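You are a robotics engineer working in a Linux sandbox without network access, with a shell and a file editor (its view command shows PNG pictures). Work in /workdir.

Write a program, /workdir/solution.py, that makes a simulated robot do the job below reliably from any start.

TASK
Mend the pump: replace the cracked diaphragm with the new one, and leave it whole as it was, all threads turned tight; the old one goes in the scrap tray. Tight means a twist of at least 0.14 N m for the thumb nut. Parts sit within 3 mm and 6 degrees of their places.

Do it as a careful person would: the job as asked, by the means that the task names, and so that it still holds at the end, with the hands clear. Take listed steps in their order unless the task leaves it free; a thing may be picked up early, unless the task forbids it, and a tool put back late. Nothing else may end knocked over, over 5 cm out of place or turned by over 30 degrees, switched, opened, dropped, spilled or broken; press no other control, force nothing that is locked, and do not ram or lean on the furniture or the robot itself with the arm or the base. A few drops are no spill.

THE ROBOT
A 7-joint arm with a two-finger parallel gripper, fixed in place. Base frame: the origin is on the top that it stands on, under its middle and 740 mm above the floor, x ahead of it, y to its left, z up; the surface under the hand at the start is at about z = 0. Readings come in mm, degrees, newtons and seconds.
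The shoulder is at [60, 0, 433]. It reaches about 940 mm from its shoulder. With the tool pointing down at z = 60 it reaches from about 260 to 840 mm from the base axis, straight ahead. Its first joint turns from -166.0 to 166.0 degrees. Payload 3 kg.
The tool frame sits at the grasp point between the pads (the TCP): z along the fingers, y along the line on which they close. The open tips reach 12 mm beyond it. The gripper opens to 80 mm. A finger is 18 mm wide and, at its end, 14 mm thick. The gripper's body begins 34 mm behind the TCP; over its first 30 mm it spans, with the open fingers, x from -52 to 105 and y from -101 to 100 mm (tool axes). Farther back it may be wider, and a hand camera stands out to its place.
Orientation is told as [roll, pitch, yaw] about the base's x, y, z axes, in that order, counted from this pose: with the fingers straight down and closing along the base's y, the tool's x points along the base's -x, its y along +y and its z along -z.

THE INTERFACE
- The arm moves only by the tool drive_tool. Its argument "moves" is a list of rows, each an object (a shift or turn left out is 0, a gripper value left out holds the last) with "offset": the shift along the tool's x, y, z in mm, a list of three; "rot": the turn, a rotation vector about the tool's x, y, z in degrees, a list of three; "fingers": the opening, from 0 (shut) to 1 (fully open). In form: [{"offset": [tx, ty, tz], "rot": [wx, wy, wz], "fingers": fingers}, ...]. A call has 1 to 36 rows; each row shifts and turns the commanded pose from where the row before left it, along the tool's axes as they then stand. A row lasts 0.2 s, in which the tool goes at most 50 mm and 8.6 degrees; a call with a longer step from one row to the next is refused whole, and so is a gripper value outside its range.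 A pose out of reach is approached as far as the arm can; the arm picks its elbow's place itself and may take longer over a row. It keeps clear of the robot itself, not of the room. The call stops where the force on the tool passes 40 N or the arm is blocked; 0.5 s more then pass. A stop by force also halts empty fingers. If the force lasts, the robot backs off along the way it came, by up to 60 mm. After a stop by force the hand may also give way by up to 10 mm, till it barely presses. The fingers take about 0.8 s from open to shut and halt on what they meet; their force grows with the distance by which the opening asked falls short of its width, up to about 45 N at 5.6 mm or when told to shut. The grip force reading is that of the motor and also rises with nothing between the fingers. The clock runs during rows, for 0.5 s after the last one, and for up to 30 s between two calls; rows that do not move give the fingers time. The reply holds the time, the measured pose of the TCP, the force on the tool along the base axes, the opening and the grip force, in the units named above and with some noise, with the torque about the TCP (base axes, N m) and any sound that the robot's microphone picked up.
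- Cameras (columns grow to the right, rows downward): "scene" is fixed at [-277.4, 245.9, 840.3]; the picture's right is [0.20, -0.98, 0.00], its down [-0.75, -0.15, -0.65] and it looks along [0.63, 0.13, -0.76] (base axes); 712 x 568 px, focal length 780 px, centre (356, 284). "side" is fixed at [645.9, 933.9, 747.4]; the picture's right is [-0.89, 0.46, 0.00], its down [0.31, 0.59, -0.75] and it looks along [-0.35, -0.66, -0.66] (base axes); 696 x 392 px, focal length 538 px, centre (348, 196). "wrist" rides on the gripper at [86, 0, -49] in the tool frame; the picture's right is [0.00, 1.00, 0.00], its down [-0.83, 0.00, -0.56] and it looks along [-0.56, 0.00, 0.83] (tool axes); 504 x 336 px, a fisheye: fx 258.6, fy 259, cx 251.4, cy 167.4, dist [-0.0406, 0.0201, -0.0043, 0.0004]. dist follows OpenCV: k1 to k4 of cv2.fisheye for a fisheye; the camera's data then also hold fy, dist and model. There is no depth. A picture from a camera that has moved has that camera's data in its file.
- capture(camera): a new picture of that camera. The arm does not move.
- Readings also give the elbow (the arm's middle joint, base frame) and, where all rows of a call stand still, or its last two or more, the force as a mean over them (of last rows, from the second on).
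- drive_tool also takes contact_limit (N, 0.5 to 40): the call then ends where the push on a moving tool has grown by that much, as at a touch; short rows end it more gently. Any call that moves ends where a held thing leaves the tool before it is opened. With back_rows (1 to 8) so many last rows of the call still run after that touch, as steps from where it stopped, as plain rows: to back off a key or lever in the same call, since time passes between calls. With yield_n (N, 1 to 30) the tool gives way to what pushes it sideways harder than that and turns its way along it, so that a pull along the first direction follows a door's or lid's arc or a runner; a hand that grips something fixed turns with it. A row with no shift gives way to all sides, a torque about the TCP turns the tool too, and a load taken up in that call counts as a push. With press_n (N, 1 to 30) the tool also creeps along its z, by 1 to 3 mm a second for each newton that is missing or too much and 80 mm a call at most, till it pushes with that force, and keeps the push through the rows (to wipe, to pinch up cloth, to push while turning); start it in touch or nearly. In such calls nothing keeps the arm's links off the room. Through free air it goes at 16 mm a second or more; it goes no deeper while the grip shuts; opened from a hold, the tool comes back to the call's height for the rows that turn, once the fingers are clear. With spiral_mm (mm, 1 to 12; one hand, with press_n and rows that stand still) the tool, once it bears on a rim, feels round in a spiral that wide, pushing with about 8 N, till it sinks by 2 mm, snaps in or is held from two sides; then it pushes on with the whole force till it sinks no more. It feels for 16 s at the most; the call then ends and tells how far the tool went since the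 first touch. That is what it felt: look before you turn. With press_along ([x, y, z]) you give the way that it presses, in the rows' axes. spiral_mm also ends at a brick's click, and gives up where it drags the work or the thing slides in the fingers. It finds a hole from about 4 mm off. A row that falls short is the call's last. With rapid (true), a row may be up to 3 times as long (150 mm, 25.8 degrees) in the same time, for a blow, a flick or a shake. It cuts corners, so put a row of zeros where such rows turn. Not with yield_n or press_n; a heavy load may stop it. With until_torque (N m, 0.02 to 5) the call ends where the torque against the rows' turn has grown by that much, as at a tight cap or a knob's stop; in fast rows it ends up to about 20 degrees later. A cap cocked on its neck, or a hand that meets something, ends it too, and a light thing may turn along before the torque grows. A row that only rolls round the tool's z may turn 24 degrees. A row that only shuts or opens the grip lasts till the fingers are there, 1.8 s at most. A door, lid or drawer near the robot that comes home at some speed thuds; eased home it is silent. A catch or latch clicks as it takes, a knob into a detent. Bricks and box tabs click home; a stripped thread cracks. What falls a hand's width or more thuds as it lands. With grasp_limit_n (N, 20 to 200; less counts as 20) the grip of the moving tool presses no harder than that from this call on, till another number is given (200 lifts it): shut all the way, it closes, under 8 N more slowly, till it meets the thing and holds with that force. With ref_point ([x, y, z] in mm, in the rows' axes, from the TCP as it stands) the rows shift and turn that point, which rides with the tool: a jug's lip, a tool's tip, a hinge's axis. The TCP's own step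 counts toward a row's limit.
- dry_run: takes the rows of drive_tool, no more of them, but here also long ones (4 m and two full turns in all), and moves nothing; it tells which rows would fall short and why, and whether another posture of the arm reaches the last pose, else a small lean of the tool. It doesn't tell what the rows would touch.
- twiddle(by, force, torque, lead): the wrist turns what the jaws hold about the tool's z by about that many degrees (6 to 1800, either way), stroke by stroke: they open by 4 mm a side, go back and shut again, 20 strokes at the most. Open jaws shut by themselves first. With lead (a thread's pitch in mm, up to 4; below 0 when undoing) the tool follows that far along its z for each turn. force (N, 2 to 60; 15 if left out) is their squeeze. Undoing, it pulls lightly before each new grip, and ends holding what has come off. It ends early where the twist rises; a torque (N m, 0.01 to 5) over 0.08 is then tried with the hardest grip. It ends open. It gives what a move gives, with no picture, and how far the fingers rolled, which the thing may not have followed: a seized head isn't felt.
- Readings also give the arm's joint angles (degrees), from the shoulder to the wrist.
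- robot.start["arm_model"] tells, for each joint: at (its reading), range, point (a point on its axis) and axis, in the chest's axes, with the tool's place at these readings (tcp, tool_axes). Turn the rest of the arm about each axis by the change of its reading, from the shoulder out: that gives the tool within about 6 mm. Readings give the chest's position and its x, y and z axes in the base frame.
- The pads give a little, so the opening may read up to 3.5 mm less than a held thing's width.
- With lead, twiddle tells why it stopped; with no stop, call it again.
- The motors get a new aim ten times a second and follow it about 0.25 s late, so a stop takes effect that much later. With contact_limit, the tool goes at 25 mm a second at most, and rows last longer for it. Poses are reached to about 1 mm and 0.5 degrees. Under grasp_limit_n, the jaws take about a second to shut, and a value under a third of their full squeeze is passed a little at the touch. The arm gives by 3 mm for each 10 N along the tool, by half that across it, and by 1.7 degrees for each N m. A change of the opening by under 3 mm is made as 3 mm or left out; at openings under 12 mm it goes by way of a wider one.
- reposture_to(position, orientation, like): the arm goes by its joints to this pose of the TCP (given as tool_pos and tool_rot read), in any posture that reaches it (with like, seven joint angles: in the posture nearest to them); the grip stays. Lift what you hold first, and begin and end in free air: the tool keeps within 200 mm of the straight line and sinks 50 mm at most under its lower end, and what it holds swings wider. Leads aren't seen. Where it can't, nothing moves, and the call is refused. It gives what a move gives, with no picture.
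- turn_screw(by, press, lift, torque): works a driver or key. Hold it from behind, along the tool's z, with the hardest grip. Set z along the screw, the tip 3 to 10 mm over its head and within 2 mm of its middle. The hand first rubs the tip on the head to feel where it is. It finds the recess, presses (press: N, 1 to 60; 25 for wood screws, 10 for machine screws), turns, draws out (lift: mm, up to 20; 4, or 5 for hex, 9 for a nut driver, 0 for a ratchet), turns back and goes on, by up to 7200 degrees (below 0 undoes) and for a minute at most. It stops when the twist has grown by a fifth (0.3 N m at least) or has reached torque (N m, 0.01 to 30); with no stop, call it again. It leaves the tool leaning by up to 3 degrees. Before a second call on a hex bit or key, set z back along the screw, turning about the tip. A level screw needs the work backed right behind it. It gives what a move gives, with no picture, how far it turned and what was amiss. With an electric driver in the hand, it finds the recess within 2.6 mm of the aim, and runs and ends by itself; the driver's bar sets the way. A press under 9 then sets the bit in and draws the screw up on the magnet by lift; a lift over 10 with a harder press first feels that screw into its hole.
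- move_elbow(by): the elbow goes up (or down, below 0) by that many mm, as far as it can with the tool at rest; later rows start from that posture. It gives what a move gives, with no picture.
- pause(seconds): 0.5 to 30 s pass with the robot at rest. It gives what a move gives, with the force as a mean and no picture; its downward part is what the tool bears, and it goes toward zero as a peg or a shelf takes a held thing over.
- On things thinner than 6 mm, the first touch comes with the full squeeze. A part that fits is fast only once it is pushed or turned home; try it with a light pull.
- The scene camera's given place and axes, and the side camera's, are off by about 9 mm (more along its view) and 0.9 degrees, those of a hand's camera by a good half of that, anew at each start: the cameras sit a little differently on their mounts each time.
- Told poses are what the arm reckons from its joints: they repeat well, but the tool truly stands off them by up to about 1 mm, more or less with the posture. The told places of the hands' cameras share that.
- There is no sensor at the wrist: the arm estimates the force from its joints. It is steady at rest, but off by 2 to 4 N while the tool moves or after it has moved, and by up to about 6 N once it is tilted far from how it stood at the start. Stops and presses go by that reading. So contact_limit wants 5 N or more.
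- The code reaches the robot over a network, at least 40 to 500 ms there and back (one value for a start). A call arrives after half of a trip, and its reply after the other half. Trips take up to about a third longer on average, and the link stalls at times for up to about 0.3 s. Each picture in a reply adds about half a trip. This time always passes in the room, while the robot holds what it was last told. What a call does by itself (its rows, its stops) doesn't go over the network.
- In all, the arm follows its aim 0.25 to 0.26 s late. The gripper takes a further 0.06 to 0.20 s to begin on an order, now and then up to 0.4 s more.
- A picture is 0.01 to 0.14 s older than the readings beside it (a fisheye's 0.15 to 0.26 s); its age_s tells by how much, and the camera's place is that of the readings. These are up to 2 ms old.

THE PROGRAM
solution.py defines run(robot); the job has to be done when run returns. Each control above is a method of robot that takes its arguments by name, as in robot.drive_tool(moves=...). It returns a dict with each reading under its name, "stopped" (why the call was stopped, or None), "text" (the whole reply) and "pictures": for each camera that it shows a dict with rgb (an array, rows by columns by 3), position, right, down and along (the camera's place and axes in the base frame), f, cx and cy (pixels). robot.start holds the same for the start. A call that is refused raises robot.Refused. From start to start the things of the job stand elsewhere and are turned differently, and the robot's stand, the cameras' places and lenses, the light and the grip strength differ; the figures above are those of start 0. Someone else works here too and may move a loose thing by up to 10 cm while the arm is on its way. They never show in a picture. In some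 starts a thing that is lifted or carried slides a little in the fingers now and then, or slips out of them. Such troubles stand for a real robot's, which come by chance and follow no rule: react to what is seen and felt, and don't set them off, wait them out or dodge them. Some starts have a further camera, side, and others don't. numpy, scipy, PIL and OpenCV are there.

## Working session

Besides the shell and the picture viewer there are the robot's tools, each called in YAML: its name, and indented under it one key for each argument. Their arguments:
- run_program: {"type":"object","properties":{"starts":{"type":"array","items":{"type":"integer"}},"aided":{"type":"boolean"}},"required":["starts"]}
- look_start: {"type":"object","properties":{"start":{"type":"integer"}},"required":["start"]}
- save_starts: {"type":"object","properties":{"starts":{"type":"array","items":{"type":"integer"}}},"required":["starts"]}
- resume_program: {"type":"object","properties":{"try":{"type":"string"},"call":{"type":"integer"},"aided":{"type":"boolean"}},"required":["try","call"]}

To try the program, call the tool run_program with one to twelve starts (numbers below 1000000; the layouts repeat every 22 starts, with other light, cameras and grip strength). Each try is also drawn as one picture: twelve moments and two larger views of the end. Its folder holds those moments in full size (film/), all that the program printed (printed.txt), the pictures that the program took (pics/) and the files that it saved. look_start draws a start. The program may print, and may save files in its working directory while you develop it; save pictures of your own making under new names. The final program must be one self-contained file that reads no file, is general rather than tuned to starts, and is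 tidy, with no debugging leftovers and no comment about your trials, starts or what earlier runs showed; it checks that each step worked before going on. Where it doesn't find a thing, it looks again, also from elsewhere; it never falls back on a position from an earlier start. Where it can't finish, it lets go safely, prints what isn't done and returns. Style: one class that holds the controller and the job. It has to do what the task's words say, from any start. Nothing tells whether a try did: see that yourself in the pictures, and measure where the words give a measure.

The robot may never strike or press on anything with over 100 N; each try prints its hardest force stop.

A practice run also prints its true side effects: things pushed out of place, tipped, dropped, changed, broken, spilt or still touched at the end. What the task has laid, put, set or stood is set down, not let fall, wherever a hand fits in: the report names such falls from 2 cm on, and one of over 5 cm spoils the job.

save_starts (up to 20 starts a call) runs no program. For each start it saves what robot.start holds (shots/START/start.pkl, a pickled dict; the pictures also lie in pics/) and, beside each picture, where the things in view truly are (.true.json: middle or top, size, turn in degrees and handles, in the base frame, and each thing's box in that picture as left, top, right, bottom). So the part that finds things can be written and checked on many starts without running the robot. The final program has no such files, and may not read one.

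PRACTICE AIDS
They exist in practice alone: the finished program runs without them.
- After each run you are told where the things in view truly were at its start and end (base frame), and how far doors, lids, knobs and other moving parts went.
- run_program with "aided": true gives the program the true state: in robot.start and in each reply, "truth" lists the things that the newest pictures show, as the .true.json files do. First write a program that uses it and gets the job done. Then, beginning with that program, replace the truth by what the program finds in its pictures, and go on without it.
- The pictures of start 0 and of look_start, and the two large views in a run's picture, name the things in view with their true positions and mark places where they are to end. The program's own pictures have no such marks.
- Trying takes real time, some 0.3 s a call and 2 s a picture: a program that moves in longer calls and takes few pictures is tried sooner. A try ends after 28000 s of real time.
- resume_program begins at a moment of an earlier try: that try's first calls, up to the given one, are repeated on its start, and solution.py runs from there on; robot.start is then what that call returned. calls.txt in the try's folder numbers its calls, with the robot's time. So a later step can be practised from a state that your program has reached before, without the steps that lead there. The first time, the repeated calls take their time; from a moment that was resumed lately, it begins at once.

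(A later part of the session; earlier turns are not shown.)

```bash
cd /workdir && wc -l dev/*.py && cat dev/job.py
```

```text
    69 dev/aid.py
    63 dev/arm0.py
    53 dev/base.py
    13 dev/brief.py
    77 dev/dbg.py
    43 dev/exp1.py
    64 dev/exp2.py
    28 dev/exp3.py
    12 dev/expA.py
   170 dev/geom.py
   927 dev/job.py
    17 dev/mont.py
    79 dev/motion.py
     8 dev/odd.py
    75 dev/parts.py
    20 dev/res.py
    41 dev/sh.py
   287 dev/sight.py
   134 dev/solid.py
    28 dev/tools.py
    45 dev/vt.py
  2253 total
# ---------------------------------------------------------------- the job

STUD_TIP = 125.0
NUT_SEAT, NUT_START = 118.0, 122.6  # the heights of a nut's underside, run down and at the start of its thread
TURNING_HEIGHT = 147.3              # of the TCP round a nut, with the fingertips clear of the head
STROKE, STROKES, PITCH = 264.0, 8, 0.8
TIGHT, TIGHT_ENOUGH = 0.23, 0.17    # N m; the lesser is for fingers that slip on the nut
TRAY_FLOOR = 4.0
WALL_SLANT = 0.35                   # how an unknown tall thing is taken to lean away
ON_EDGE = 76.0                      # the tool's lean for standing a plate on edge
LIKELY = 0.5                        # the least score of a fit that is believed
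TRIES = 12
# Shifts, and for plates turns, by which a part that does not go on is offered again.
NUT_NUDGES = ((0, 0), (0, 0), (1.3, 0), (-1.3, 0), (0, 1.3), (0, -1.3))
PLATE_NUDGES = ((0, 0, 0), (0, 0, 0), (1.2, 0, 0), (-1.2, 0, 0), (0, 1.2, 0), (0, -1.2, 0), (0, 0, 1.6), (0, 0, -1.6))


class PumpRepair:
    """Takes the pump apart, swaps its diaphragm and builds it up again."""

    def __init__(self, robot):
        self.robot, self.troubles = robot, (RuntimeError, ValueError, robot.Refused)
        self.read(robot.start)
        self.aim, self.mount = self.tool, np.eye(4)
        self.pump = self.ground = self.walls = None
        self.held = self.grip = None
        self.taken_spots = []
        self.nuts = [thing('thumb nut', NUT, 'brass', (14, 48), 26, seat=NUT_SEAT, repeat=1, lies=(0, 68, 90, 180),
                           lodges=(35, 68, 90, 125, 155), sure=0.88, width=24, grip=26, elbow_room=32) for _ in LUGS]
        self.head = thing('pump head', HEAD, 'black', (35, 95), 23, seat=109, repeat=360, grip=13.5)
        self.ring = thing('seal ring', RING, 'orange', (18, 60), 4.6, seat=104, repeat=1, lies=(0,),
                          lodges=(18, 38, 60), width=6, grip=12.7, sinks=3.5, elbow_room=45)
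        self.valve = thing('valve plate', VALVE, 'white', (22, 80), 16.5, seat=92)
        self.old = thing('cracked diaphragm', OLD, 'brown', (35, 90), 12, seat=80)
        self.new = thing('new diaphragm', NEW, 'blue', (35, 90), 12, seat=80)
        self.tray = thing('scrap tray', TRAY, 'yellow', (70, 230), 28, repeat=180, lies=(0,))
        self.leaflet = thing('leaflet', LEAFLET, 'paper', (300, 500), 266)
        self.parts = [*self.nuts, self.head, self.valve, self.old, self.new, self.ring]
        self.things = [*self.parts, self.tray, self.leaflet]

    # ------------------------------------------------------------ the arm

    def read(self, reply):
        """Takes in the readings of a reply."""
        self.reply = reply
        self.tool = frame(reply['tool_pos'])
        self.tool[:3, :3] = Rotation.from_euler('xyz', reply['tool_rot'], degrees=True).as_matrix() @ FINGERS_DOWN
        self.width, self.joints = reply['gripper_width'], reply['joint angles']

    def drive(self, rows, trust=0.5, **options):
        """Runs rows and tells whether the tool arrived; trust is how far the reading corrects the reckoned aim."""
        for first in range(0, len(rows), 36):
            batch = rows[first:first + 36]
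            self.read(self.robot.drive_tool(moves=batch, **options))
            for row in batch:
                self.aim = self.aim @ frame(row.get('offset', (0, 0, 0)), row.get('rot', (0, 0, 0)))
            miss, twist = (inverse(self.aim) @ self.tool)[:3, 3], turn_between(self.aim, self.tool)
            if self.reply['stopped'] or np.linalg.norm(miss) > 6 or np.linalg.norm(twist) > 4:
                self.aim = self.tool
                return False
            self.aim = self.aim @ frame(trust * miss, trust * twist)
        return True

    def rows_to(self, poses, step=45.0, swing=8.4):
        return rows_along([self.aim, *poses], WRIST_MIDDLE - self.joints[6], step, swing)

    def move(self, *poses, step=45.0, **options):
        return self.drive(self.rows_to(poses, step) + [{}], **options)

    def feel(self, pose, force, step=4.0):
        """Moves slowly until the tool touches something; tells whether it got all the way without."""
        return self.drive(self.rows_to([pose], step), trust=0.0, contact_limit=force)

    def fingers(self, opening):
        self.drive([{'fingers': opening / 80}], trust=0.0)

    def ceiling(self, *poses):
        """The height at which the hand crosses the bench; a held part goes no higher than the pump makes it."""
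        if self.held is None:
            return CRUISE
        points = np.concatenate([skeleton(hand(round(self.width))), apply(self.grip, skeleton(self.held.body))])
        tops = [apply(part.pose, skeleton(part.body))[:, 2].max()
                for part in self.parts if part is not self.held and self.on_pump(part)]
        return max([STUD_TIP + 4, *tops]) + 8 - min((points @ pose[2, :3]).min() for pose in poses)

    def way_up(self, *poses, step=40):
        return way_down(self.aim, self.ceiling(self.aim, *poses), step)[-2::-1]

    def way_to(self, pose, step=40):
        return self.way_up(pose, step=step) + way_down(pose, self.ceiling(self.aim, pose))

    def reachable(self, pose, *further):
        """Asks whether the arm, once it is up, gets to a pose and on through further ones."""
        text = self.robot.dry_run(moves=self.rows_to([*self.way_to(pose), *further], 150, 40))['text']
        short = re.findall(r'\d+', text.partition('(')[0]) if 'fall short' in text else []
        return all(int(row) <= len(self.way_up(pose)) for row in short)

    def rise(self):
        """Goes up to the height for crossing the bench."""
        for step in (40, NO_LIMIT):
            if not self.way_up() or self.move(*self.way_up(step=step)):
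                return

    def unwind(self):
        """Goes up high and puts the elbow back over the line from the shoulder to the tool."""
        self.rise()
        place = (self.pump if self.pump is not None else self.aim)[:3, 3] * [1, 1, 0] + LOFTY * UP
        self.move(shifted(self.aim, place - self.aim[:3, 3]))
        like = [azimuth(place), 0, 0, self.joints[3], 0, self.joints[5], WRIST_MIDDLE]
        with contextlib.suppress(self.robot.Refused):
            self.read(self.robot.reposture_to(position=place.tolist(), orientation=[0, 0, wrap(easy_yaw(place))],
                                              like=like))
            self.aim = self.tool

    def travel(self, pose):
        """Goes up, across and down to a pose; tells whether the hand got there with what it held."""
        if (self.held is None and abs(self.joints[2]) > 100 and self.aim[2, 3] > CRUISE - 6
                and math.dist(pose[:2, 3], SHOULDER[:2]) > 300):
            self.unwind()
        for attempt, step in enumerate((40, NO_LIMIT, 40)):
            if attempt == 2 and not self.reply['stopped']:
                self.unwind()
            arrived = self.move(*self.way_to(pose, step))
            if self.dropped():
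                return False
            if arrived:
                return True
        return False

    def dropped(self):
        """Tells whether the held part has left the fingers, and notes about where it fell."""
        if self.held is None or self.width > min(8, self.held.width / 3):
            return False
        fallen = self.tool @ self.grip
        self.held.pose = level(fallen[:3, 3] * [1, 1, 0], yaw_of(fallen))
        self.held.astray = self.held.fell = True
        self.held = None
        self.rise()
        return True

    # ------------------------------------------------------------ seeing

    def look(self):
        """A view from the hand's camera."""
        view = make_view(self.robot.capture(camera='wrist')['pictures']['wrist'])
        view.pose = view.pose @ self.mount
        view.hand = [(hand(self.width), self.tool)]
        return view

    def scene(self, *but):
        """All that is known to stand on the bench, and what is in the hand."""
        placed = [(item.body, self.tool @ self.grip if item is self.held else item.pose)
                  for item in self.things if item.pose is not None and not any(item is other for other in but)]
        return [(MOTOR, self.pump), *placed]

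    def look_round(self, place, z):
        """Three views from over a place, a third of a turn apart."""
        self.travel(hand_at((*place[:2], z), easy_yaw(place) - 120))
        views = [self.look()]
        for _ in range(2):
            self.drive(roll(-120) + [{}])
            views.append(self.look())
        return views

    def pump_sightings(self):
        """Views in which to seek the pump: those at hand, then new ones from along the bench."""
        yield [make_view(picture) for picture in self.robot.start['pictures'].values()]
        yield [make_view(self.robot.capture(camera=name)['pictures'][name]) for name in self.robot.start['pictures']]
        for swing in (0, -40, 40, -80):
            yield self.look_round(SHOULDER + polar(430, azimuth(self.robot.start['tool_pos']) + swing), LOFTY)

    def find_pump(self):
        """Finds the pump and, by it, how the hand's camera truly sits; gives the views from high over it."""
        for views in self.pump_sightings():
            rough = best_of(map(pump_in, views))
            if rough.score < LIKELY:
                continue
            high = self.look_round(rough.pose[:3, 3], LOFTY)
            rough = best_of(map(pump_in, high))
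            if rough.score < 0.8 * LIKELY:
                continue
            place, near = rough.pose[:3, 3], []
            for k in range(3):
                self.travel(hand_at(place + polar(35, 120 * k, CRUISE), easy_yaw(place) + 120 - 120 * k))
                near.append(self.look())
            found = max((fit(high + near, PUMP, rough.pose @ frame(turn=turn * UP), reaches=(8, 5, 3, 2), roam=16,
                             mount_freedom=(6, 6, 10, 1, 1, 1)) for turn in (0, 120, 240)), key=lambda f: f.score)
            if found.score > 0.62:
                self.pump, self.mount = found.pose, found.mount
                for view in high:
                    view.pose = view.pose @ self.mount
                return high
        raise RuntimeError('the pump is not to be found')

    def survey(self):
        """Learns where the pump, the loose things and the free bench are."""
        views = self.find_pump()
        for part in (self.head, self.valve, self.old):
            part.pose = shifted(self.pump, part.seat * UP)
        for nut, lug in zip(self.nuts, LUGS):
            nut.pose = self.on_thread(lug, NUT_SEAT)
        for item in (self.new, self.tray):
            found = best_of(self.recognise([view], item) for view in views)
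            item.pose = found.pose if found.score > LIKELY else None
        self.ground, self.walls = free_bench(views, self.pump[:3, 3], self.scene())
        found = leaflet_in(views, self.pump, self.walls, self.scene())
        if found.score > LIKELY:
            self.leaflet.pose = found.pose
            self.walls[self.gaps(self.leaflet, outline(self.walls, self.pump[:3, 3])) < 35] = NO_LIMIT

    def candidates(self, views, item):
        """Points of the bench where views show an unexplained patch of the thing's paint."""
        places, centre = [], self.pump[:3, 3]
        for view in views:
            for place in patches(view, item.paint, item.height / 2, item.across, self.scene(item)):
                on_bench = self.ground is None or margin(self.ground, centre, place) > -70
                fresh = all(math.dist(place[:2], other[:2]) > 15 for other in places)
                if on_bench and fresh and math.dist(place, centre) < 600:
                    places.append(place * [1, 1, 0])
        return places

    def on_pump(self, item):
        return item.pose is not None and item.pose[2, 3] > 60 and math.dist(item.pose[:2, 3], self.pump[:2, 3]) < 65

    def taken(self, item, pose):
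        """Tells whether a nut is taken for another one."""
        return pose is not None and item.body is NUT and any(
            math.dist(apply(nut.pose, NUT_HEAD * UP), apply(pose, NUT_HEAD * UP)) < 15
            for nut in self.nuts if nut is not item)

    def stud_poses(self, part):
        """The ways in which a part may hang or sit on the studs."""
        if part.body is NUT:
            poses = [self.on_thread(lug, NUT_START) for lug in LUGS]
            return [pose for pose in poses if not self.taken(part, pose)]
        return [self.pump @ level(z * UP, turn) for z in np.arange(part.seat, STUD_TIP + 3, 4)
                for turn in np.arange(0, part.repeat, 60)]

    def recognise(self, views, item):
        """The best fit of a thing in views: where it was, on the studs, or wherever its paint shows."""
        around, fits = self.scene(item), []
        if item.pose is not None:
            fits.append(search(views, item.body, [item.pose], around, roam=8))
        roam = 30 if item is self.tray else 14
        for place in self.candidates(views, item):
            fits.append(search(views, item.body, resting_poses(item, place), around, roam))
        if item.seat is not None and len(views) == 2:
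            fits.append(search(views, item.body, self.stud_poses(item), around, roam=4, freedom=LOOSE))
            if best_of(fits).score < item.sure:
                between = [self.pump @ level(item.seat * UP, turn) for turn in np.arange(0, item.repeat, 10)]
                fits.append(search(views, item.body, between, around, roam=24, freedom=LOOSE))
                fits += lodged(views, item, around)
        return best_of(found for found in fits if not self.taken(item, found.pose))

    def recognise_valve(self, views):
        """The best fit of the valve plate, which may have lost its ring."""
        self.valve.body = VALVE
        whole = self.recognise(views, self.valve)
        self.valve.body = BARE_VALVE
        bare = self.recognise(views, self.valve)
        if whole.score < bare.score - 0.03 or self.ring.pose is not None:
            return bare
        self.valve.body = VALVE
        return whole

    def views_over(self, place):
        """Takes two views of a place, one by one, from the travelling height and not across the pump."""
        out, from_pump = math.dist(place[:2], SHOULDER[:2]), place[:2] - self.pump[:2, 3]
        stand = SHOULDER * [1, 1, 0] + polar(np.clip(out, 300, 740), azimuth(place), CRUISE)
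        while self.gaps(self.leaflet, stand[None] + 30 * UP)[0] < 110:
            stand += 10 * unit(self.pump[:3, 3] + CRUISE * UP - stand)
        yaw = yaw_of(self.aim)
        if out > 740 or out < 280:
< truncated lines 297-624 >
... self.feel(shifted(tool, -12 * UP), 6, step=3)
        if self.dropped():
            return
        part, (poses, laid) = self.held, self.swivel(tool)
        poses = [shifted(pose, (self.tool[2, 3] - tool[2, 3]) * UP) for pose in poses]
        self.drive([{'fingers': 0}], trust=0.0, grasp_limit_n=20)
        self.drive(self.rows_to(poses, 4, 4), trust=0.0, contact_limit=30)
        self.let_go()
        self.drive([{}], grasp_limit_n=200)
        part.pose = level(laid[:3, 3] * [1, 1, 0], yaw_of(laid))

    def looks_free(self, spot, radius):
        """Tells whether the bench round a spot shows nothing dark or coloured."""
        disc = spot + np.array([polar(r * radius, a) for r in (0.2, 0.45, 0.7, 0.9) for a in range(0, 360, 15)])
        colour, shown = bench_colours(self.look(), disc, self.scene())
        return np.sum(shown & ((colour[:, 0] < -0.3) | (np.abs(colour[:, 1:]).max(1) > 0.2))) < 3

    def park(self):
        """Stands the held part on a spot of the bench that is seen to be free; one held by a lug is turned over."""
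        self.measure_grip()
        while self.held is not None:
            part = self.held
            by_lug = self.width < part.width - 30 and tilt_of(self.grip) < 20 and self.grip[0, 3] < -35
            spot, tool = self.tipping() if by_lug else self.standing()
            over = hand_at(spot, yaw_of(tool)) if by_lug else tool
            if self.travel(raised(over, max(self.ceiling(over), 150))) and self.looks_free(spot, part.elbow_room):
                if by_lug:
                    self.turn_over(tool)
                else:
                    self.set_down(tool, 0)
            if self.held is not None:
                self.taken_spots.append((spot, 25.0))

    def scrap(self):
        """Lays the held part in the tray."""
        self.locate(self.tray)
        if self.held is None:
            return
        self.measure_grip()
        roomy = (tool for tool in self.scrapping() if self.room_to_lay(tool) > 2)
        tool = next((tool for tool in itertools.islice(roomy, 500) if self.reachable(tool)), None)
        if tool is None:
            raise RuntimeError('the hand does not reach into the scrap tray')
        self.set_down(tool, TRAY_FLOOR)

    def slide_down(self, tool, clear):
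        """Lowers the held part over the studs to a pose of the tool; if it sticks on the way, draws it back up."""
        for above in (clear + 2, clear - 3):
            self.move(shifted(tool, above * UP), step=4, trust=0.7)
        if self.dropped():
            return
        if self.feel(shifted(tool, (clear - 14) * UP), 8, step=1.5):
            self.feel(shifted(tool, -5 * UP), 12)
        if self.dropped():
            return
        if self.tool[2, 3] < tool[2, 3] + 2.2:
            part = self.held
            self.let_go()
            part.astray = False
        else:
            self.feel(shifted(self.aim, (tool[2, 3] + clear + 4 - self.aim[2, 3]) * UP), 25)
            self.dropped()

    def thread_on(self):
        """Puts the held part over the studs and down on its seat; a poor grip is first mended on the bench."""
        part = self.held
        clear, seen = STUD_TIP + 7 - part.seat, self.measure_grip()
        tool = self.seating(part, self.grip)
        if seen and self.width > part.width - 15 and tilt_of(tool) > 176 and abs(wrist_strain(tool)) < WRIST_SPAN + 14:
            if not self.travel(shifted(tool, (clear + 10) * UP)):
                return
            for x, y, turn in PLATE_NUDGES:
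                if not self.measure_grip() or self.room([self.seating(part, self.grip)], self.width + 10) < 0.3:
                    break
                nudge = self.pump @ level((x, y, 0), turn) @ inverse(self.pump)
                self.slide_down(nudge @ self.seating(part, self.grip), clear)
                if self.held is None:
                    return
        self.park()

    def bring(self, part, put, there):
        """Takes a part and puts it somewhere, over again until it is seen to be there."""
        for _ in range(TRIES):
            if self.held is None:
                views = self.locate(part)
                if there(part):
                    return
                if not self.pick(part, views):
                    continue
            put()
        raise RuntimeError(f'the {part.name} would not go to its place')

    def parked(self, part):
        return part.pose[2, 3] < 30 and math.dist(part.pose[:2, 3], self.pump[:2, 3]) > 100

    def in_tray(self, part):
        """Tells whether a part lies in the tray; one that fell in is laid in again if the hand can take it."""
        if self.on_pump(part):
            return False
        self.locate(self.tray)
        x, y, z = apply(inverse(self.tray.pose) @ part.pose, part.height / 2 * UP)
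        return abs(x) < 55 and abs(y) < 45 and z < 16 and not (part.fell and self.best_grip(part))

    def close_views(self, z):
        """Two views of the pump's top from close by."""
        place = self.pump[:3, 3]
        self.travel(hand_at(place + z * UP, easy_yaw(place) - 60))
        first = self.look()
        self.drive(roll(-120) + [{}])
        return [first, self.look()]

    def at_home(self, part, home, views):
        """Tells whether views show a part at a pose."""
        found = fit(views, part.body, part.pose, self.scene(part), LOOSE)
        off = inverse(home) @ found.pose
        good = (found.score > LIKELY and np.linalg.norm(off[:3, 3]) < 2.5 and tilt_of(off) < 6
                and abs(wrap(yaw_of(off), part.repeat)) < 4)
        part.pose = home if good else found.pose
        return good

    def seated(self, part):
        """Tells whether a part is seen to sit in its place in the pump."""
        return self.on_pump(part) and self.at_home(part, shifted(self.pump, part.seat * UP), self.close_views(165))

    # ------------------------------------------------------------ the nuts

    def on_thread(self, lug, z):
        """The pose of a nut on a stud."""
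        return self.pump @ frame(polar(STUD_CIRCLE, lug, z))

    def over_stud(self, lug, strain, z=TURNING_HEIGHT):
        """The tool's pose on a stud's axis, with the last joint so far from the middle of its range."""
        stud = apply(self.pump, polar(STUD_CIRCLE, lug, z))
        return hand_at(stud, easy_yaw(stud) + strain)

    def straddle(self, pose):
        """Lowers the open fingers round a nut on its stud."""
        self.fingers(34)
        for _ in range(3):
            if self.travel(shifted(pose, 16 * UP)):
                self.feel(pose, 10)
                if math.dist(self.tool[:3, 3], pose[:3, 3]) < 3.5:
                    return
            self.unwind()
        raise RuntimeError('the fingers do not get round a thumb nut')

    def regrip(self, start):
        """Opens and rolls the fingers back to a stroke's beginning."""
        self.drive([{'fingers': 34 / 80}] + roll(wrist_strain(self.aim) - wrist_strain(start)))
        self.move(start)

    def strokes(self, lug, way, count):
        """Turns a nut on (way 1) or off (way -1) stroke by stroke, and ends open at a stroke's beginning."""
        start = self.over_stud(lug, way * STROKE / 2)
        stroke = [{'fingers': 0}] + roll(way * STROKE, PITCH) + [{}, {'fingers': 34 / 80}] + roll(-way * STROKE)
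        for _ in range(count):
            if not self.drive(self.rows_to([start]) + stroke):
                self.straddle(start)
        self.move(start)

    def pull_test(self):
        """Pulls lightly at the held nut; tells whether the thread holds the hand back."""
        self.drive([{'offset': [0, 0, -2]}], trust=0.0)
        before = self.tool[2, 3]
        self.drive([{'offset': [0, 0, -1.5]}] * 2 + [{}], trust=0.0)
        return self.tool[2, 3] - before < 1.7

    def release_nut(self, lug, way):
        """Eases the pull on a nut, opens, and goes back to a stroke's beginning."""
        self.drive([{'offset': [0, 0, 2]}] * 2, trust=0.0)
        self.regrip(self.over_stud(lug, way * STROKE / 2))

    def hold_nut(self, nut):
        """Notes that the fingers hold a nut that stood loose on its stud."""
        self.held, self.grip = nut, frame((TURNING_HEIGHT - NUT_START) * UP, (0, 180, 0))

    def unscrew(self, nut, lug):
        """Turns a nut off its stud and stands it on the bench."""
        self.straddle(self.over_stud(lug, -STROKE / 2))
        self.strokes(lug, -1, STROKES)
        for _ in range(TRIES):
            self.drive([{'fingers': 0}] + roll(-STROKE, PITCH), trust=0.0)
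            if not self.pull_test():
                break
            self.release_nut(lug, -1)
        else:
            raise RuntimeError('a thumb nut does not come off')
        self.hold_nut(nut)
        self.lift_off()
        self.bring(nut, self.park, self.parked)

    def catch(self, lug):
        """Gives the held nut its first turn on a stud; tells whether the thread has caught it."""
        self.drive([{'offset': [0, 0, 0.7]}] + roll(STROKE, PITCH), trust=0.0)
        if self.dropped():
            return False
        if self.pull_test():
            self.held.pose, self.held = self.on_thread(lug, NUT_START), None
            self.release_nut(lug, 1)
            return True
        self.feel(shifted(self.aim, 8 * UP), 15)
        self.dropped()
        return False

    def start_nut(self, lug):
        """Sets the held nut on its stud and starts it; a poor grip is first mended on the bench."""
        start = self.over_stud(lug, STROKE / 2, STUD_TIP + 16 + self.held.grip)
        for x, y in NUT_NUDGES:
            if tilt_of(start @ self.grip) > 10:
                break
            if not self.travel(start):
                return False
            if not self.measure_grip() or tilt_of(start @ self.grip) > 6 or math.hypot(*self.grip[:2, 3]) > 2.8:
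                break
            stud = apply(self.pump, polar(STUD_CIRCLE, lug, NUT_START) + (x, y, 0))
            tool = shifted(start, stud - (start @ self.grip)[:3, 3])
            if tool[2, 3] < TURNING_HEIGHT - 1.5:
                break
            for above in (12, 6):
                self.move(shifted(tool, above * UP), step=4, trust=0.7)
            if not self.dropped():
                self.feel(shifted(tool, -5 * UP), 6, step=1)
            if self.held is not None and not self.dropped() and self.catch(lug):
                return True
            if self.held is None:
                return False
        self.park()
        return False

    def on_stud(self, nut, lug):
        place = apply(inverse(self.pump) @ nut.pose, (0, 0, 0))
        return tilt_of(nut.pose) < 12 and math.dist(place[:2], polar(STUD_CIRCLE, lug)[:2]) < 5 and 112 < place[2] < 129

    def screw_on(self, nut, lug):
        """Fetches a nut and runs it down its stud."""
        for _ in range(TRIES):
            views = self.locate(nut) if self.held is None else None
            if self.held is None and self.on_stud(nut, lug):
                self.straddle(self.over_stud(lug, STROKE / 2))
                self.fingers(0)
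                self.hold_nut(nut)
                caught = self.catch(lug)
            else:
                caught = (self.held is not None or self.pick(nut, views)) and self.start_nut(lug)
            if caught:
                self.strokes(lug, 1, STROKES - 1)
                nut.pose = self.on_thread(lug, NUT_SEAT)
                return
        raise RuntimeError('a thumb nut does not catch on its stud')

    def tighten(self, lug):
        """Turns a nut on until it has twice running stood the twist that counts as tight; tells whether it did."""
        start, felt = self.over_stud(lug, STROKE / 2), 0
        self.straddle(start)
        for stroke in range(TRIES):
            self.fingers(0)
            gripped = abs(self.width - self.nuts[0].width) < 3
            self.drive([{'rot': [0, 0, 12]}] * int(STROKE / 12), trust=0.0,
                       until_torque=TIGHT if stroke < 4 else TIGHT_ENOUGH)
            felt = felt + 1 if gripped and 'torque' in (self.reply['stopped'] or '') else 0
            if felt == 2:
                break
            self.regrip(start)
        self.fingers(34)
        return felt == 2

    # ------------------------------------------------------------ the steps in their order

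    def take_apart(self):
        """Takes off the nuts, the head and the valve plate with its ring, and stands them on the bench."""
        for nut, lug in zip(self.nuts, LUGS):
            self.unscrew(nut, lug)
        for part in (self.head, self.valve):
            self.bring(part, self.park, self.parked)

    def scrap_old(self):
        self.bring(self.old, self.scrap, self.in_tray)

    def build_up(self):
        """Seats the parts from the bottom up; the ring rides on the valve plate and is fetched only if it came off."""
        for part in (self.new, self.valve, self.ring, self.head):
            if part is self.ring:
                self.valve.body, part.pose = BARE_VALVE, shifted(self.pump, part.seat * UP)
            self.bring(part, self.thread_on, self.seated)

    def fasten(self):
        """Runs all nuts down, then tightens them; one that is not felt tight and seen low is fitted anew."""
        loose = list(zip(self.nuts, LUGS))
        for again in range(3):
            for nut, lug in loose:
                if again:
                    self.unscrew(nut, lug)
                self.screw_on(nut, lug)
            tight = [self.tighten(lug) for _, lug in loose]
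            views = self.close_views(CRUISE)
            loose = [(nut, lug) for (nut, lug), felt in zip(loose, tight)
                     if not (felt and self.at_home(nut, self.on_thread(lug, NUT_SEAT), views))]
            if not loose:
                return
        raise RuntimeError('a thumb nut does not come tight')

    def withdraw(self):
        """Puts down whatever is held, at worst right under the hand, and takes the hand clear."""
        if self.held is not None:
            with contextlib.suppress(*self.troubles):
                self.park()
        if self.held is not None:
            self.feel(self.lowered(self.aim, -3), 6)
            self.let_go()
        self.fingers(max(self.width, 40))
        self.rise()
        self.move(shifted(self.aim, max(0.0, 280 - self.aim[2, 3]) * UP))

    def work(self):
        """Does the steps in their order and tells how it went."""
        steps = [('find the pump', self.survey), ('take the pump apart', self.take_apart),
                 ('lay the cracked diaphragm in the scrap tray', self.scrap_old),
                 ('fit the new diaphragm, the valve plate and the head', self.build_up),
                 ('turn the thumb nuts tight', self.fasten)]
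        try:
            while steps:
                steps[0][1]()
                steps.pop(0)
            print('The pump is mended.')
        except self.troubles as trouble:
            print(f'Stopped: {trouble}. Not done: ' + '; '.join(name for name, _ in steps) + '.')
        self.withdraw()
```

```bash
cd /workdir && sed -n 225,560p dev/job.py
```

```text
    def taken(self, item, pose):
        """Tells whether a nut is taken for another one."""
        return pose is not None and item.body is NUT and any(
            math.dist(apply(nut.pose, NUT_HEAD * UP), apply(pose, NUT_HEAD * UP)) < 15
            for nut in self.nuts if nut is not item)

    def stud_poses(self, part):
        """The ways in which a part may hang or sit on the studs."""
        if part.body is NUT:
            poses = [self.on_thread(lug, NUT_START) for lug in LUGS]
            return [pose for pose in poses if not self.taken(part, pose)]
        return [self.pump @ level(z * UP, turn) for z in np.arange(part.seat, STUD_TIP + 3, 4)
                for turn in np.arange(0, part.repeat, 60)]

    def recognise(self, views, item):
        """The best fit of a thing in views: where it was, on the studs, or wherever its paint shows."""
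        around, fits = self.scene(item), []
        if item.pose is not None:
            fits.append(search(views, item.body, [item.pose], around, roam=8))
        roam = 30 if item is self.tray else 14
        for place in self.candidates(views, item):
            fits.append(search(views, item.body, resting_poses(item, place), around, roam))
        if item.seat is not None and len(views) == 2:
            fits.append(search(views, item.body, self.stud_poses(item), around, roam=4, freedom=LOOSE))
            if best_of(fits).score < item.sure:
                between = [self.pump @ level(item.seat * UP, turn) for turn in np.arange(0, item.repeat, 10)]
                fits.append(search(views, item.body, between, around, roam=24, freedom=LOOSE))
                fits += lodged(views, item, around)
        return best_of(found for found in fits if not self.taken(item, found.pose))

    def recognise_valve(self, views):
        """The best fit of the valve plate, which may have lost its ring."""
        self.valve.body = VALVE
        whole = self.recognise(views, self.valve)
        self.valve.body = BARE_VALVE
        bare = self.recognise(views, self.valve)
        if whole.score < bare.score - 0.03 or self.ring.pose is not None:
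            return bare
        self.valve.body = VALVE
        return whole

    def views_over(self, place):
        """Takes two views of a place, one by one, from the travelling height and not across the pump."""
        out, from_pump = math.dist(place[:2], SHOULDER[:2]), place[:2] - self.pump[:2, 3]
        stand = SHOULDER * [1, 1, 0] + polar(np.clip(out, 300, 740), azimuth(place), CRUISE)
        while self.gaps(self.leaflet, stand[None] + 30 * UP)[0] < 110:
            stand += 10 * unit(self.pump[:3, 3] + CRUISE * UP - stand)
        yaw = yaw_of(self.aim)
        if out > 740 or out < 280:
            yaw = azimuth(place) + 180 * (out > 740)
        elif 25 < np.linalg.norm(from_pump) < 140:
            yaw = bearing(from_pump) + 180
        strain = np.clip(wrap(yaw - easy_yaw(stand)), -WRIST_SPAN, WRIST_SPAN)
        self.travel(hand_at(stand, easy_yaw(stand) + strain))
        yield self.look()
        self.drive(roll(math.copysign(80, strain)) + [{}])
        yield self.look()

    def places_to_try(self, item):
        """Where to look for a thing: where it was, at the pump, then wherever views from high up show its paint."""
        if item.pose is not None:
            yield item.pose[:3, 3]
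            yield self.pump[:3, 3]
        for x, y in ((0, 0), (0, -130), (230, -60), (-230, -60)):
            stand = apply(self.pump, (x, y, 0))
            if 280 < math.dist(stand[:2], SHOULDER[:2]) < 740:
                places = self.candidates(self.look_round(stand, LOFTY), item)
                yield from [place for place in sorted(places, key=lambda p: math.dist(p, stand))
                            if margin(self.walls, self.pump[:3, 3], place) > 0][:5]

    def locate(self, item):
        """Finds where a thing lies now, and gives the views that showed it."""
        for place in self.places_to_try(item):
            for _ in range(3):
                taking = self.views_over(place)
                views = [next(taking)]
                known = item.pose is not None and not item.astray
                found = search(views, item.body, [item.pose] if known else [], self.scene(item), roam=8)
                if found.score < item.sure:
                    views.append(next(taking))
                    found = self.recognise_valve(views) if item is self.valve else self.recognise(views, item)
                if found.score < LIKELY:
                    break
                if math.dist(found.pose[:2, 3], place[:2]) < 45:
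                    item.pose, item.astray = squared(item, found.pose), False
                    return views
                place, item.pose, item.astray = found.pose[:3, 3], found.pose, True
        raise RuntimeError(f'the {item.name} is not to be found')

    def measure_grip(self):
        """Looks at how the held part sits in the fingers; tells whether it could be made out."""
        view, part = self.look(), self.held
        around, best = self.scene(part), Record(score=0.0)
        for slide, tip in itertools.product((0, 4, 8), (0, 12, -12, 26, -26)):
            guess = self.tool @ frame(slide * UP, (0, tip, 0)) @ self.grip
            found = fit([view], part.body, guess, around, (2, 2, 3, 4, 4, 4), (6, 4, 2, 2), roam=6)
            best = found if found.score > best.score + 0.06 else best
            if best.score > (0.85 if part.body is NUT else 0.62):
                break
        seen = best.score > (LIKELY if part.body is NUT else 0.42)
        if seen:
            self.grip = inverse(self.tool) @ best.pose
        return seen

    # ------------------------------------------------------------ planning

    def gaps(self, item, points):
        """How far points are from a thing, if its place is known."""
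        if item.pose is None:
            return np.full(len(points), NO_LIMIT)
        return distances(item.body, apply(inverse(item.pose), points))

    def room(self, poses, opening, but=None):
        """How near the hand comes to anything in these poses of the tool."""
        body, centre, placed = hand(round(opening)), self.pump[:3, 3], self.scene(but, self.held)
        things, marks = joined(placed), np.concatenate([apply(pose, skeleton(other)) for other, pose in placed])
        points = skeleton(body)
        tips = points[:, 2] > -1
        least = np.inf
        for tool in poses:
            at, arm = apply(tool, points), forearm(tool)
            least = min(least, (at[:, 2] + 3 * tips).min(), distances(things, at[tips] + 3 * UP).min(),
                        distances(body, apply(inverse(tool), marks)).min(), self.gaps(self.leaflet, at).min() - 4,
                        min(distances(things, arm).min(), arm[:, 2].min()) - ARM_RADIUS,
                        (margin(self.walls, centre, at) + WALL_SLANT * at[:, 2]).min(),
                        (margin(self.walls, centre, arm) + WALL_SLANT * arm[:, 2]).min() - ARM_RADIUS)
            if least < 0:
                break
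        return least

    def room_to_lay(self, tool):
        """How near the hand comes to anything on its way down to a pose where it opens."""
        return self.room([raised(tool, tool[2, 3] + rise) for rise in (0, 20, 45, 90, 150)], self.width + 10)

    def nut_grips(self, nut):
        """Grips on a nut with their openings and costs; the best leave it least to turn before it stands."""
        axis, points = nut.pose[:3, 2], apply(nut.pose, skeleton(NUT))
        for turn, lean in itertools.product(range(0, 360, 15), (0, 12, -12, 24, -24, -29, 35, 45, 52)):
            tool = backed(hand_at(apply(nut.pose, NUT_HEAD * UP), bearing(axis) + turn, lean), nut.grip - NUT_HEAD)
            across = apply(inverse(tool), points)[:, 1]
            tool = tool @ frame((0, (across.max() + across.min()) / 2, 0))
            lowest = apply(tool, [(9, 0, 12), (-9, 0, 12)])[:, 2].min()
            x, y, z = axis @ tool[:3, :3]
            needed = math.degrees(math.atan2(x, -z))
            cost = 90 * abs(y) + 0.3 * abs(needed) + 0.3 * abs(lean) + max(0, needed - 50, -28 - needed)
            yield shifted(tool, max(0, points[:, 2].min() + 1.5 - lowest) * UP), np.ptp(across) + 12, cost

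    def ring_grips(self, ring):
        """Grips on the wall of the ring, which squashes if it is taken across."""
        for turn, side, higher in itertools.product(range(30, 390, 60), (-24, 24), (0, 0.6, 1.2)):
            place = apply(ring.pose, polar(side, turn + 90)) + (ring.grip + higher) * UP
            yield hand_at(place, yaw_of(ring.pose) + turn), ring.width + 14, 8 * higher

    def plate_grips(self, part):
        """Grips across the body of a flat part, between its lugs and off the head's ports."""
        face = face_up(part)
        height = part.grip if face is part.pose else max(part.grip, part.height)
        leans = (0,) if self.on_pump(part) else (0, 10, -10, 20, -20, 30)
        for turn, lean in itertools.product(range(30, 390, 60), leans):
            if part is not self.head or turn % 180 != 90:
                tool = face @ hand_at((height + 9 * abs(math.sin(math.radians(lean)))) * UP, turn, lean)
                seated = self.seating(part, inverse(tool) @ face)
                awkward = face is part.pose and abs(wrist_strain(seated)) > WRIST_SPAN
                yield tool, part.width + 14, 0.7 * abs(lean) + 3 * (turn % 120 != 30) + 30 * awkward

    def lug_grips(self, part):
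        """Grips on a lug of a part that lies upside down, with the camera away from its body."""
        for lug, lean in itertools.product(LUGS[:1] if part is self.head else LUGS, (-14, -7, 0)):
            depth = 10 if part is self.head else 10.5 - 9 * math.sin(math.radians(-lean))
            pivot = polar(STUD_CIRCLE, 180 - lug, part.height - depth + 4)
            yield backed(face_up(part) @ hand_at(pivot, -lug, lean), 8), 27, lean / 2 - 60

    def odd_grips(self, part):
        """Grips across any round piece of a part, for one that lies too awkwardly for the usual ones."""
        body, points = joined([(part.body, part.pose)]), apply(part.pose, skeleton(part.body))
        for k in np.flatnonzero(body.round & (body.size[:, 2] > 5)):
            radius, _, length = body.size[k]
            middle, jaws = apply(body.pose[k], length / 2 * UP), hand(round(2 * radius + 4))
            for turn, lean, depth in itertools.product(range(0, 360, 30), (0, 14, -14, 28, -28, 42), (6, 9, 12)):
                across = body.pose[k, :3, :3] @ polar(1, turn)
                slope = math.degrees(math.asin(np.clip(across[2], -1, 1)))
                tool = hand_at(middle, bearing(across) - 90) @ frame(turn=(-slope, 0, 0))
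                tool = backed(tool @ frame(turn=(0, lean, 0)), depth)
                if abs(slope) < 40 and distances(jaws, apply(inverse(tool), points)).min() > 1:
                    yield tool, 2 * radius + 12, abs(slope) + 0.5 * abs(lean) + depth - radius / 2

    def choose(self, part, grips):
        """Of grips with their openings and costs, the best that is clear of the part's neighbours and within reach."""
        ranked, best = [], None
        for tool, opening, cost in grips:
            strain, failures = abs(wrist_strain(tool)), sum(alike(tool, other) for other in part.shunned)
            if strain < WRIST_SPAN + 14:
                ranked.append((cost + strain / 40 + 45 * failures, tool, opening))
        for cost, tool, opening in sorted(ranked, key=lambda grip: grip[0]):
            if best is not None and cost - 10 >= best[0]:
                break
            poses = [backed(tool, by) for by in (0, 12, 26, 45)]
            poses += [raised(poses[-1], poses[-1][2, 3] + rise) for rise in (40, 100)]
            room = self.room(poses, opening, part)
            cost -= min(room, 10)
            if room > 0.5 and (best is None or cost < best[0] - 0.5) and self.reachable(tool):
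                best = cost, tool, opening
        return best and best[1:]

    def best_grip(self, part):
        """The tool's pose and opening for taking a part; None if there is no way."""
        if part.body is NUT:
            grips = self.nut_grips(part)
        elif part is self.ring:
            grips = self.ring_grips(part)
        else:
            grips = list(self.plate_grips(part))
            if part is not self.old and tilt_of(part.pose) > 150 and not self.on_pump(part):
                grips += self.lug_grips(part)
        return self.choose(part, grips) or self.choose(part, self.odd_grips(part))

    def seating(self, part, grip):
        """The tool's pose that seats a part so held: as it was, or where that is free as is easiest on the wrist."""
        turns = (0, 120, 240) if part is self.new or part is self.ring else (0,)
        return min((self.pump @ level((part.seat + part.sinks) * UP, turn) @ inverse(grip) for turn in turns),
                   key=lambda pose: abs(wrist_strain(pose)))

    def free_spots(self, part):
        """Places of the bench where a part can be stood and taken up again, the near and open ones first."""
        centre = self.pump[:3, 3]
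        spots = centre + np.array([polar(r, a) for r in range(130, 400, 12) for a in range(0, 360, 4)])
        rings = spots[:, None] + (part.elbow_room + 5) * np.array([polar(1, a) for a in range(0, 360, 15)])
        out, radius = np.linalg.norm(spots[:, :2] - SHOULDER[:2], axis=1), np.linalg.norm(spots - centre, axis=1)
        rim, wall = (cdist(spots, outline(limits, centre)).min(1) for limits in (self.ground, self.walls))
        tray = self.gaps(self.tray, spots + UP)
        others = [(item.pose[:3, 3], item.elbow_room)
                  for item in self.parts if item.pose is not None and item is not part]
        spare = np.min([radius - 165, 710 - out, wall - 105, self.gaps(self.leaflet, spots) - 110,
                        2 * (tray - part.elbow_room - 25), 3 * margin(self.ground, centre, rings).min(1),
                        *(2 * (np.linalg.norm(spots[:, :2] - place[:2], axis=1) - part.elbow_room - room)
                          for place, room in others + self.taken_spots)], axis=0)
        cost = radius - np.minimum(np.minimum(rim, tray + 70), 170) + 10 * np.maximum(-spare, 0)
        return [spots[k] for k in np.argsort(cost) if spare[k] > -35 and out[k] > 310]

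    def lowered(self, tool, top):
        """The tool's pose, at the height where the held part rests on a top."""
        return rested(self.held.body, tool @ self.grip, top) @ inverse(self.grip)

    def stances(self):
        """Leans of the tool for standing the held part on the bench: as upright as the bench allows, then less."""
        axis = self.grip[:3, 2] * (1 if self.held.body is NUT or self.grip[2, 2] < 0 else -1)
        about, points = unit(np.cross(axis, -UP)), skeleton(hand(round(self.width)))
        for lean in np.arange(min(angle_between(axis, -UP), 60), -3, -2):
            tool = self.lowered(hand_at((0, 0, 0), 0) @ frame(turn=lean * about), 0)
            if (apply(tool, points)[:, 2] + 3 * (points[:, 2] > -1)).min() > 2.5:
                break
        return [frame(turn=share * lean * about) for share in ((1, 0.8, 0.4, 0) if lean > 6 else (1,))]

    def standing(self):
        """A free spot of the bench, and the pose of the tool that stands the held part on it."""
        spots = self.free_spots(self.held)[:160]
        for stance in self.stances():
            for spot in spots[:10] + spots[10::4]:
                for strain in (0, -45, 45, -90, 90, -135, 135):
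                    tool = hand_at(spot, easy_yaw(spot) + strain) @ stance
                    tool = self.lowered(shifted(tool, (spot - (tool @ self.grip)[:3, 3]) * [1, 1, 0]), 0)
                    if self.room_to_lay(tool) > 2 and self.reachable(tool):
                        return spot, tool
        raise RuntimeError(f'there is no room to put the {self.held.name} down')

    def swivel(self, tool):
        """From a pose at which a part, held by a lug, stands on edge: the poses that lay it over on its underside."""
        pivot, about = apply(inverse(self.grip), 8 * UP), tool[:3, 1]
        part, poses = tool @ self.grip, []
        for tilt in np.arange(tilt_of(part) - 6, 10, -6):
            points = apply(part, skeleton(self.held.body))
            foot = points[points[:, 2].argmin()]
            part = rested(self.held.body, frame(foot, 6 * about) @ frame(-foot) @ part, 0)
            turned = frame(turn=np.interp(tilt, (10, 64), (-ON_EDGE, 0)) * about) @ tool
            poses.append(shifted(turned, apply(part, pivot) - apply(turned, 8 * UP) - 2.5 * UP))
        return poses, part

    def tipping(self):
        """A free spot of the bench and the pose of the tool that stands the held part on edge there."""
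        for spot in self.free_spots(self.held)[:240:3]:
            for strain in (0, 30, -30, 60, -60, 90, -90, 120, -120):
                tool = hand_at(spot, easy_yaw(spot) + strain, ON_EDGE)
                tool = self.lowered(shifted(tool, -28 * unit(np.cross(tool[:3, 1], UP))), 0)
                poses = self.swivel(tool)[0]
                if (self.gaps(self.leaflet, forearm(tool)).min() > 160 and self.room_to_lay(tool) > 10
                        and self.room(poses[::2], 25) > 2 and self.reachable(tool, *poses[::4])):
                    return spot, tool
        raise RuntimeError(f'there is no room to turn the {self.held.name} over')

    def scrapping(self):
        """Poses of the tool that lay the held part in the tray, the plainest first."""
        options, points = [], apply(self.grip, skeleton(self.held.body))
        for x, y, lean, strain in itertools.product(range(-40, 41, 10), range(-20, 21, 10), (0, 12, -12, 24, -24, 32),
                                                    range(-135, 136, 15)):
            place = apply(self.tray.pose, (x, y, 0))
            tool = frame(place, polar(lean, azimuth(place) + 90)) @ hand_at((0, 0, 0), easy_yaw(place) + strain)
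            inside = np.abs(apply(inverse(self.tray.pose) @ tool, points)[:, :2]).max(0)
            tool = shifted(tool, (TRAY_FLOOR - apply(tool, points)[:, 2].min()) * UP)
            stretch = math.hypot(*wrist_offset(tool))
            if inside[0] < 68 and inside[1] < 58 and stretch < 708:
                cost = abs(lean) + math.hypot(x, y) / 5 + abs(strain) / 30 + max(0, 330 - stretch) / 3
                options.append((cost, tool))
        return [tool for _, tool in sorted(options, key=lambda option: option[0])]

    # ------------------------------------------------------------ handling

    def pick(self, part, far_views):
        """Takes a located part and lifts it clear; tells whether it is in the hand."""
        grip = self.best_grip(part)
        if grip is None:
            raise RuntimeError(f'the {part.name} lies where the hand cannot take it')
        tool, opening = grip
        part.astray = True
        part.shunned.append(tool)
        self.fingers(opening)
        if not self.travel(backed(tool, 45)):
            return False
        view, around = self.look(), self.scene(part)
        found = fit([*far_views, view], part.body, part.pose, around, LOOSE)
        if (fit([view], part.body, found.pose, around, (0.5,) * 6, (2,)).score < LIKELY
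                or angle_between(found.pose[:3, 2], part.pose[:3, 2]) > 15):
            return False
        mend = correction(part, part.pose, found.pose)
        tool, part.pose = mend @ tool, mend @ part.pose
        self.move(backed(tool, 28), step=15)
        self.feel(tool, 10, step=5)
        if math.dist(self.tool[:3, 3], tool[:3, 3]) < 3:
            self.fingers(0)
            if max(part.width / 7 + 1, opening - 25) < self.width < opening - 4:
                self.held, self.grip = part, inverse(self.tool) @ part.pose
                return self.lift_off()
            self.fingers(opening)
        self.move(backed(self.aim, 45), step=10)
        return False

    def lift_off(self):
```

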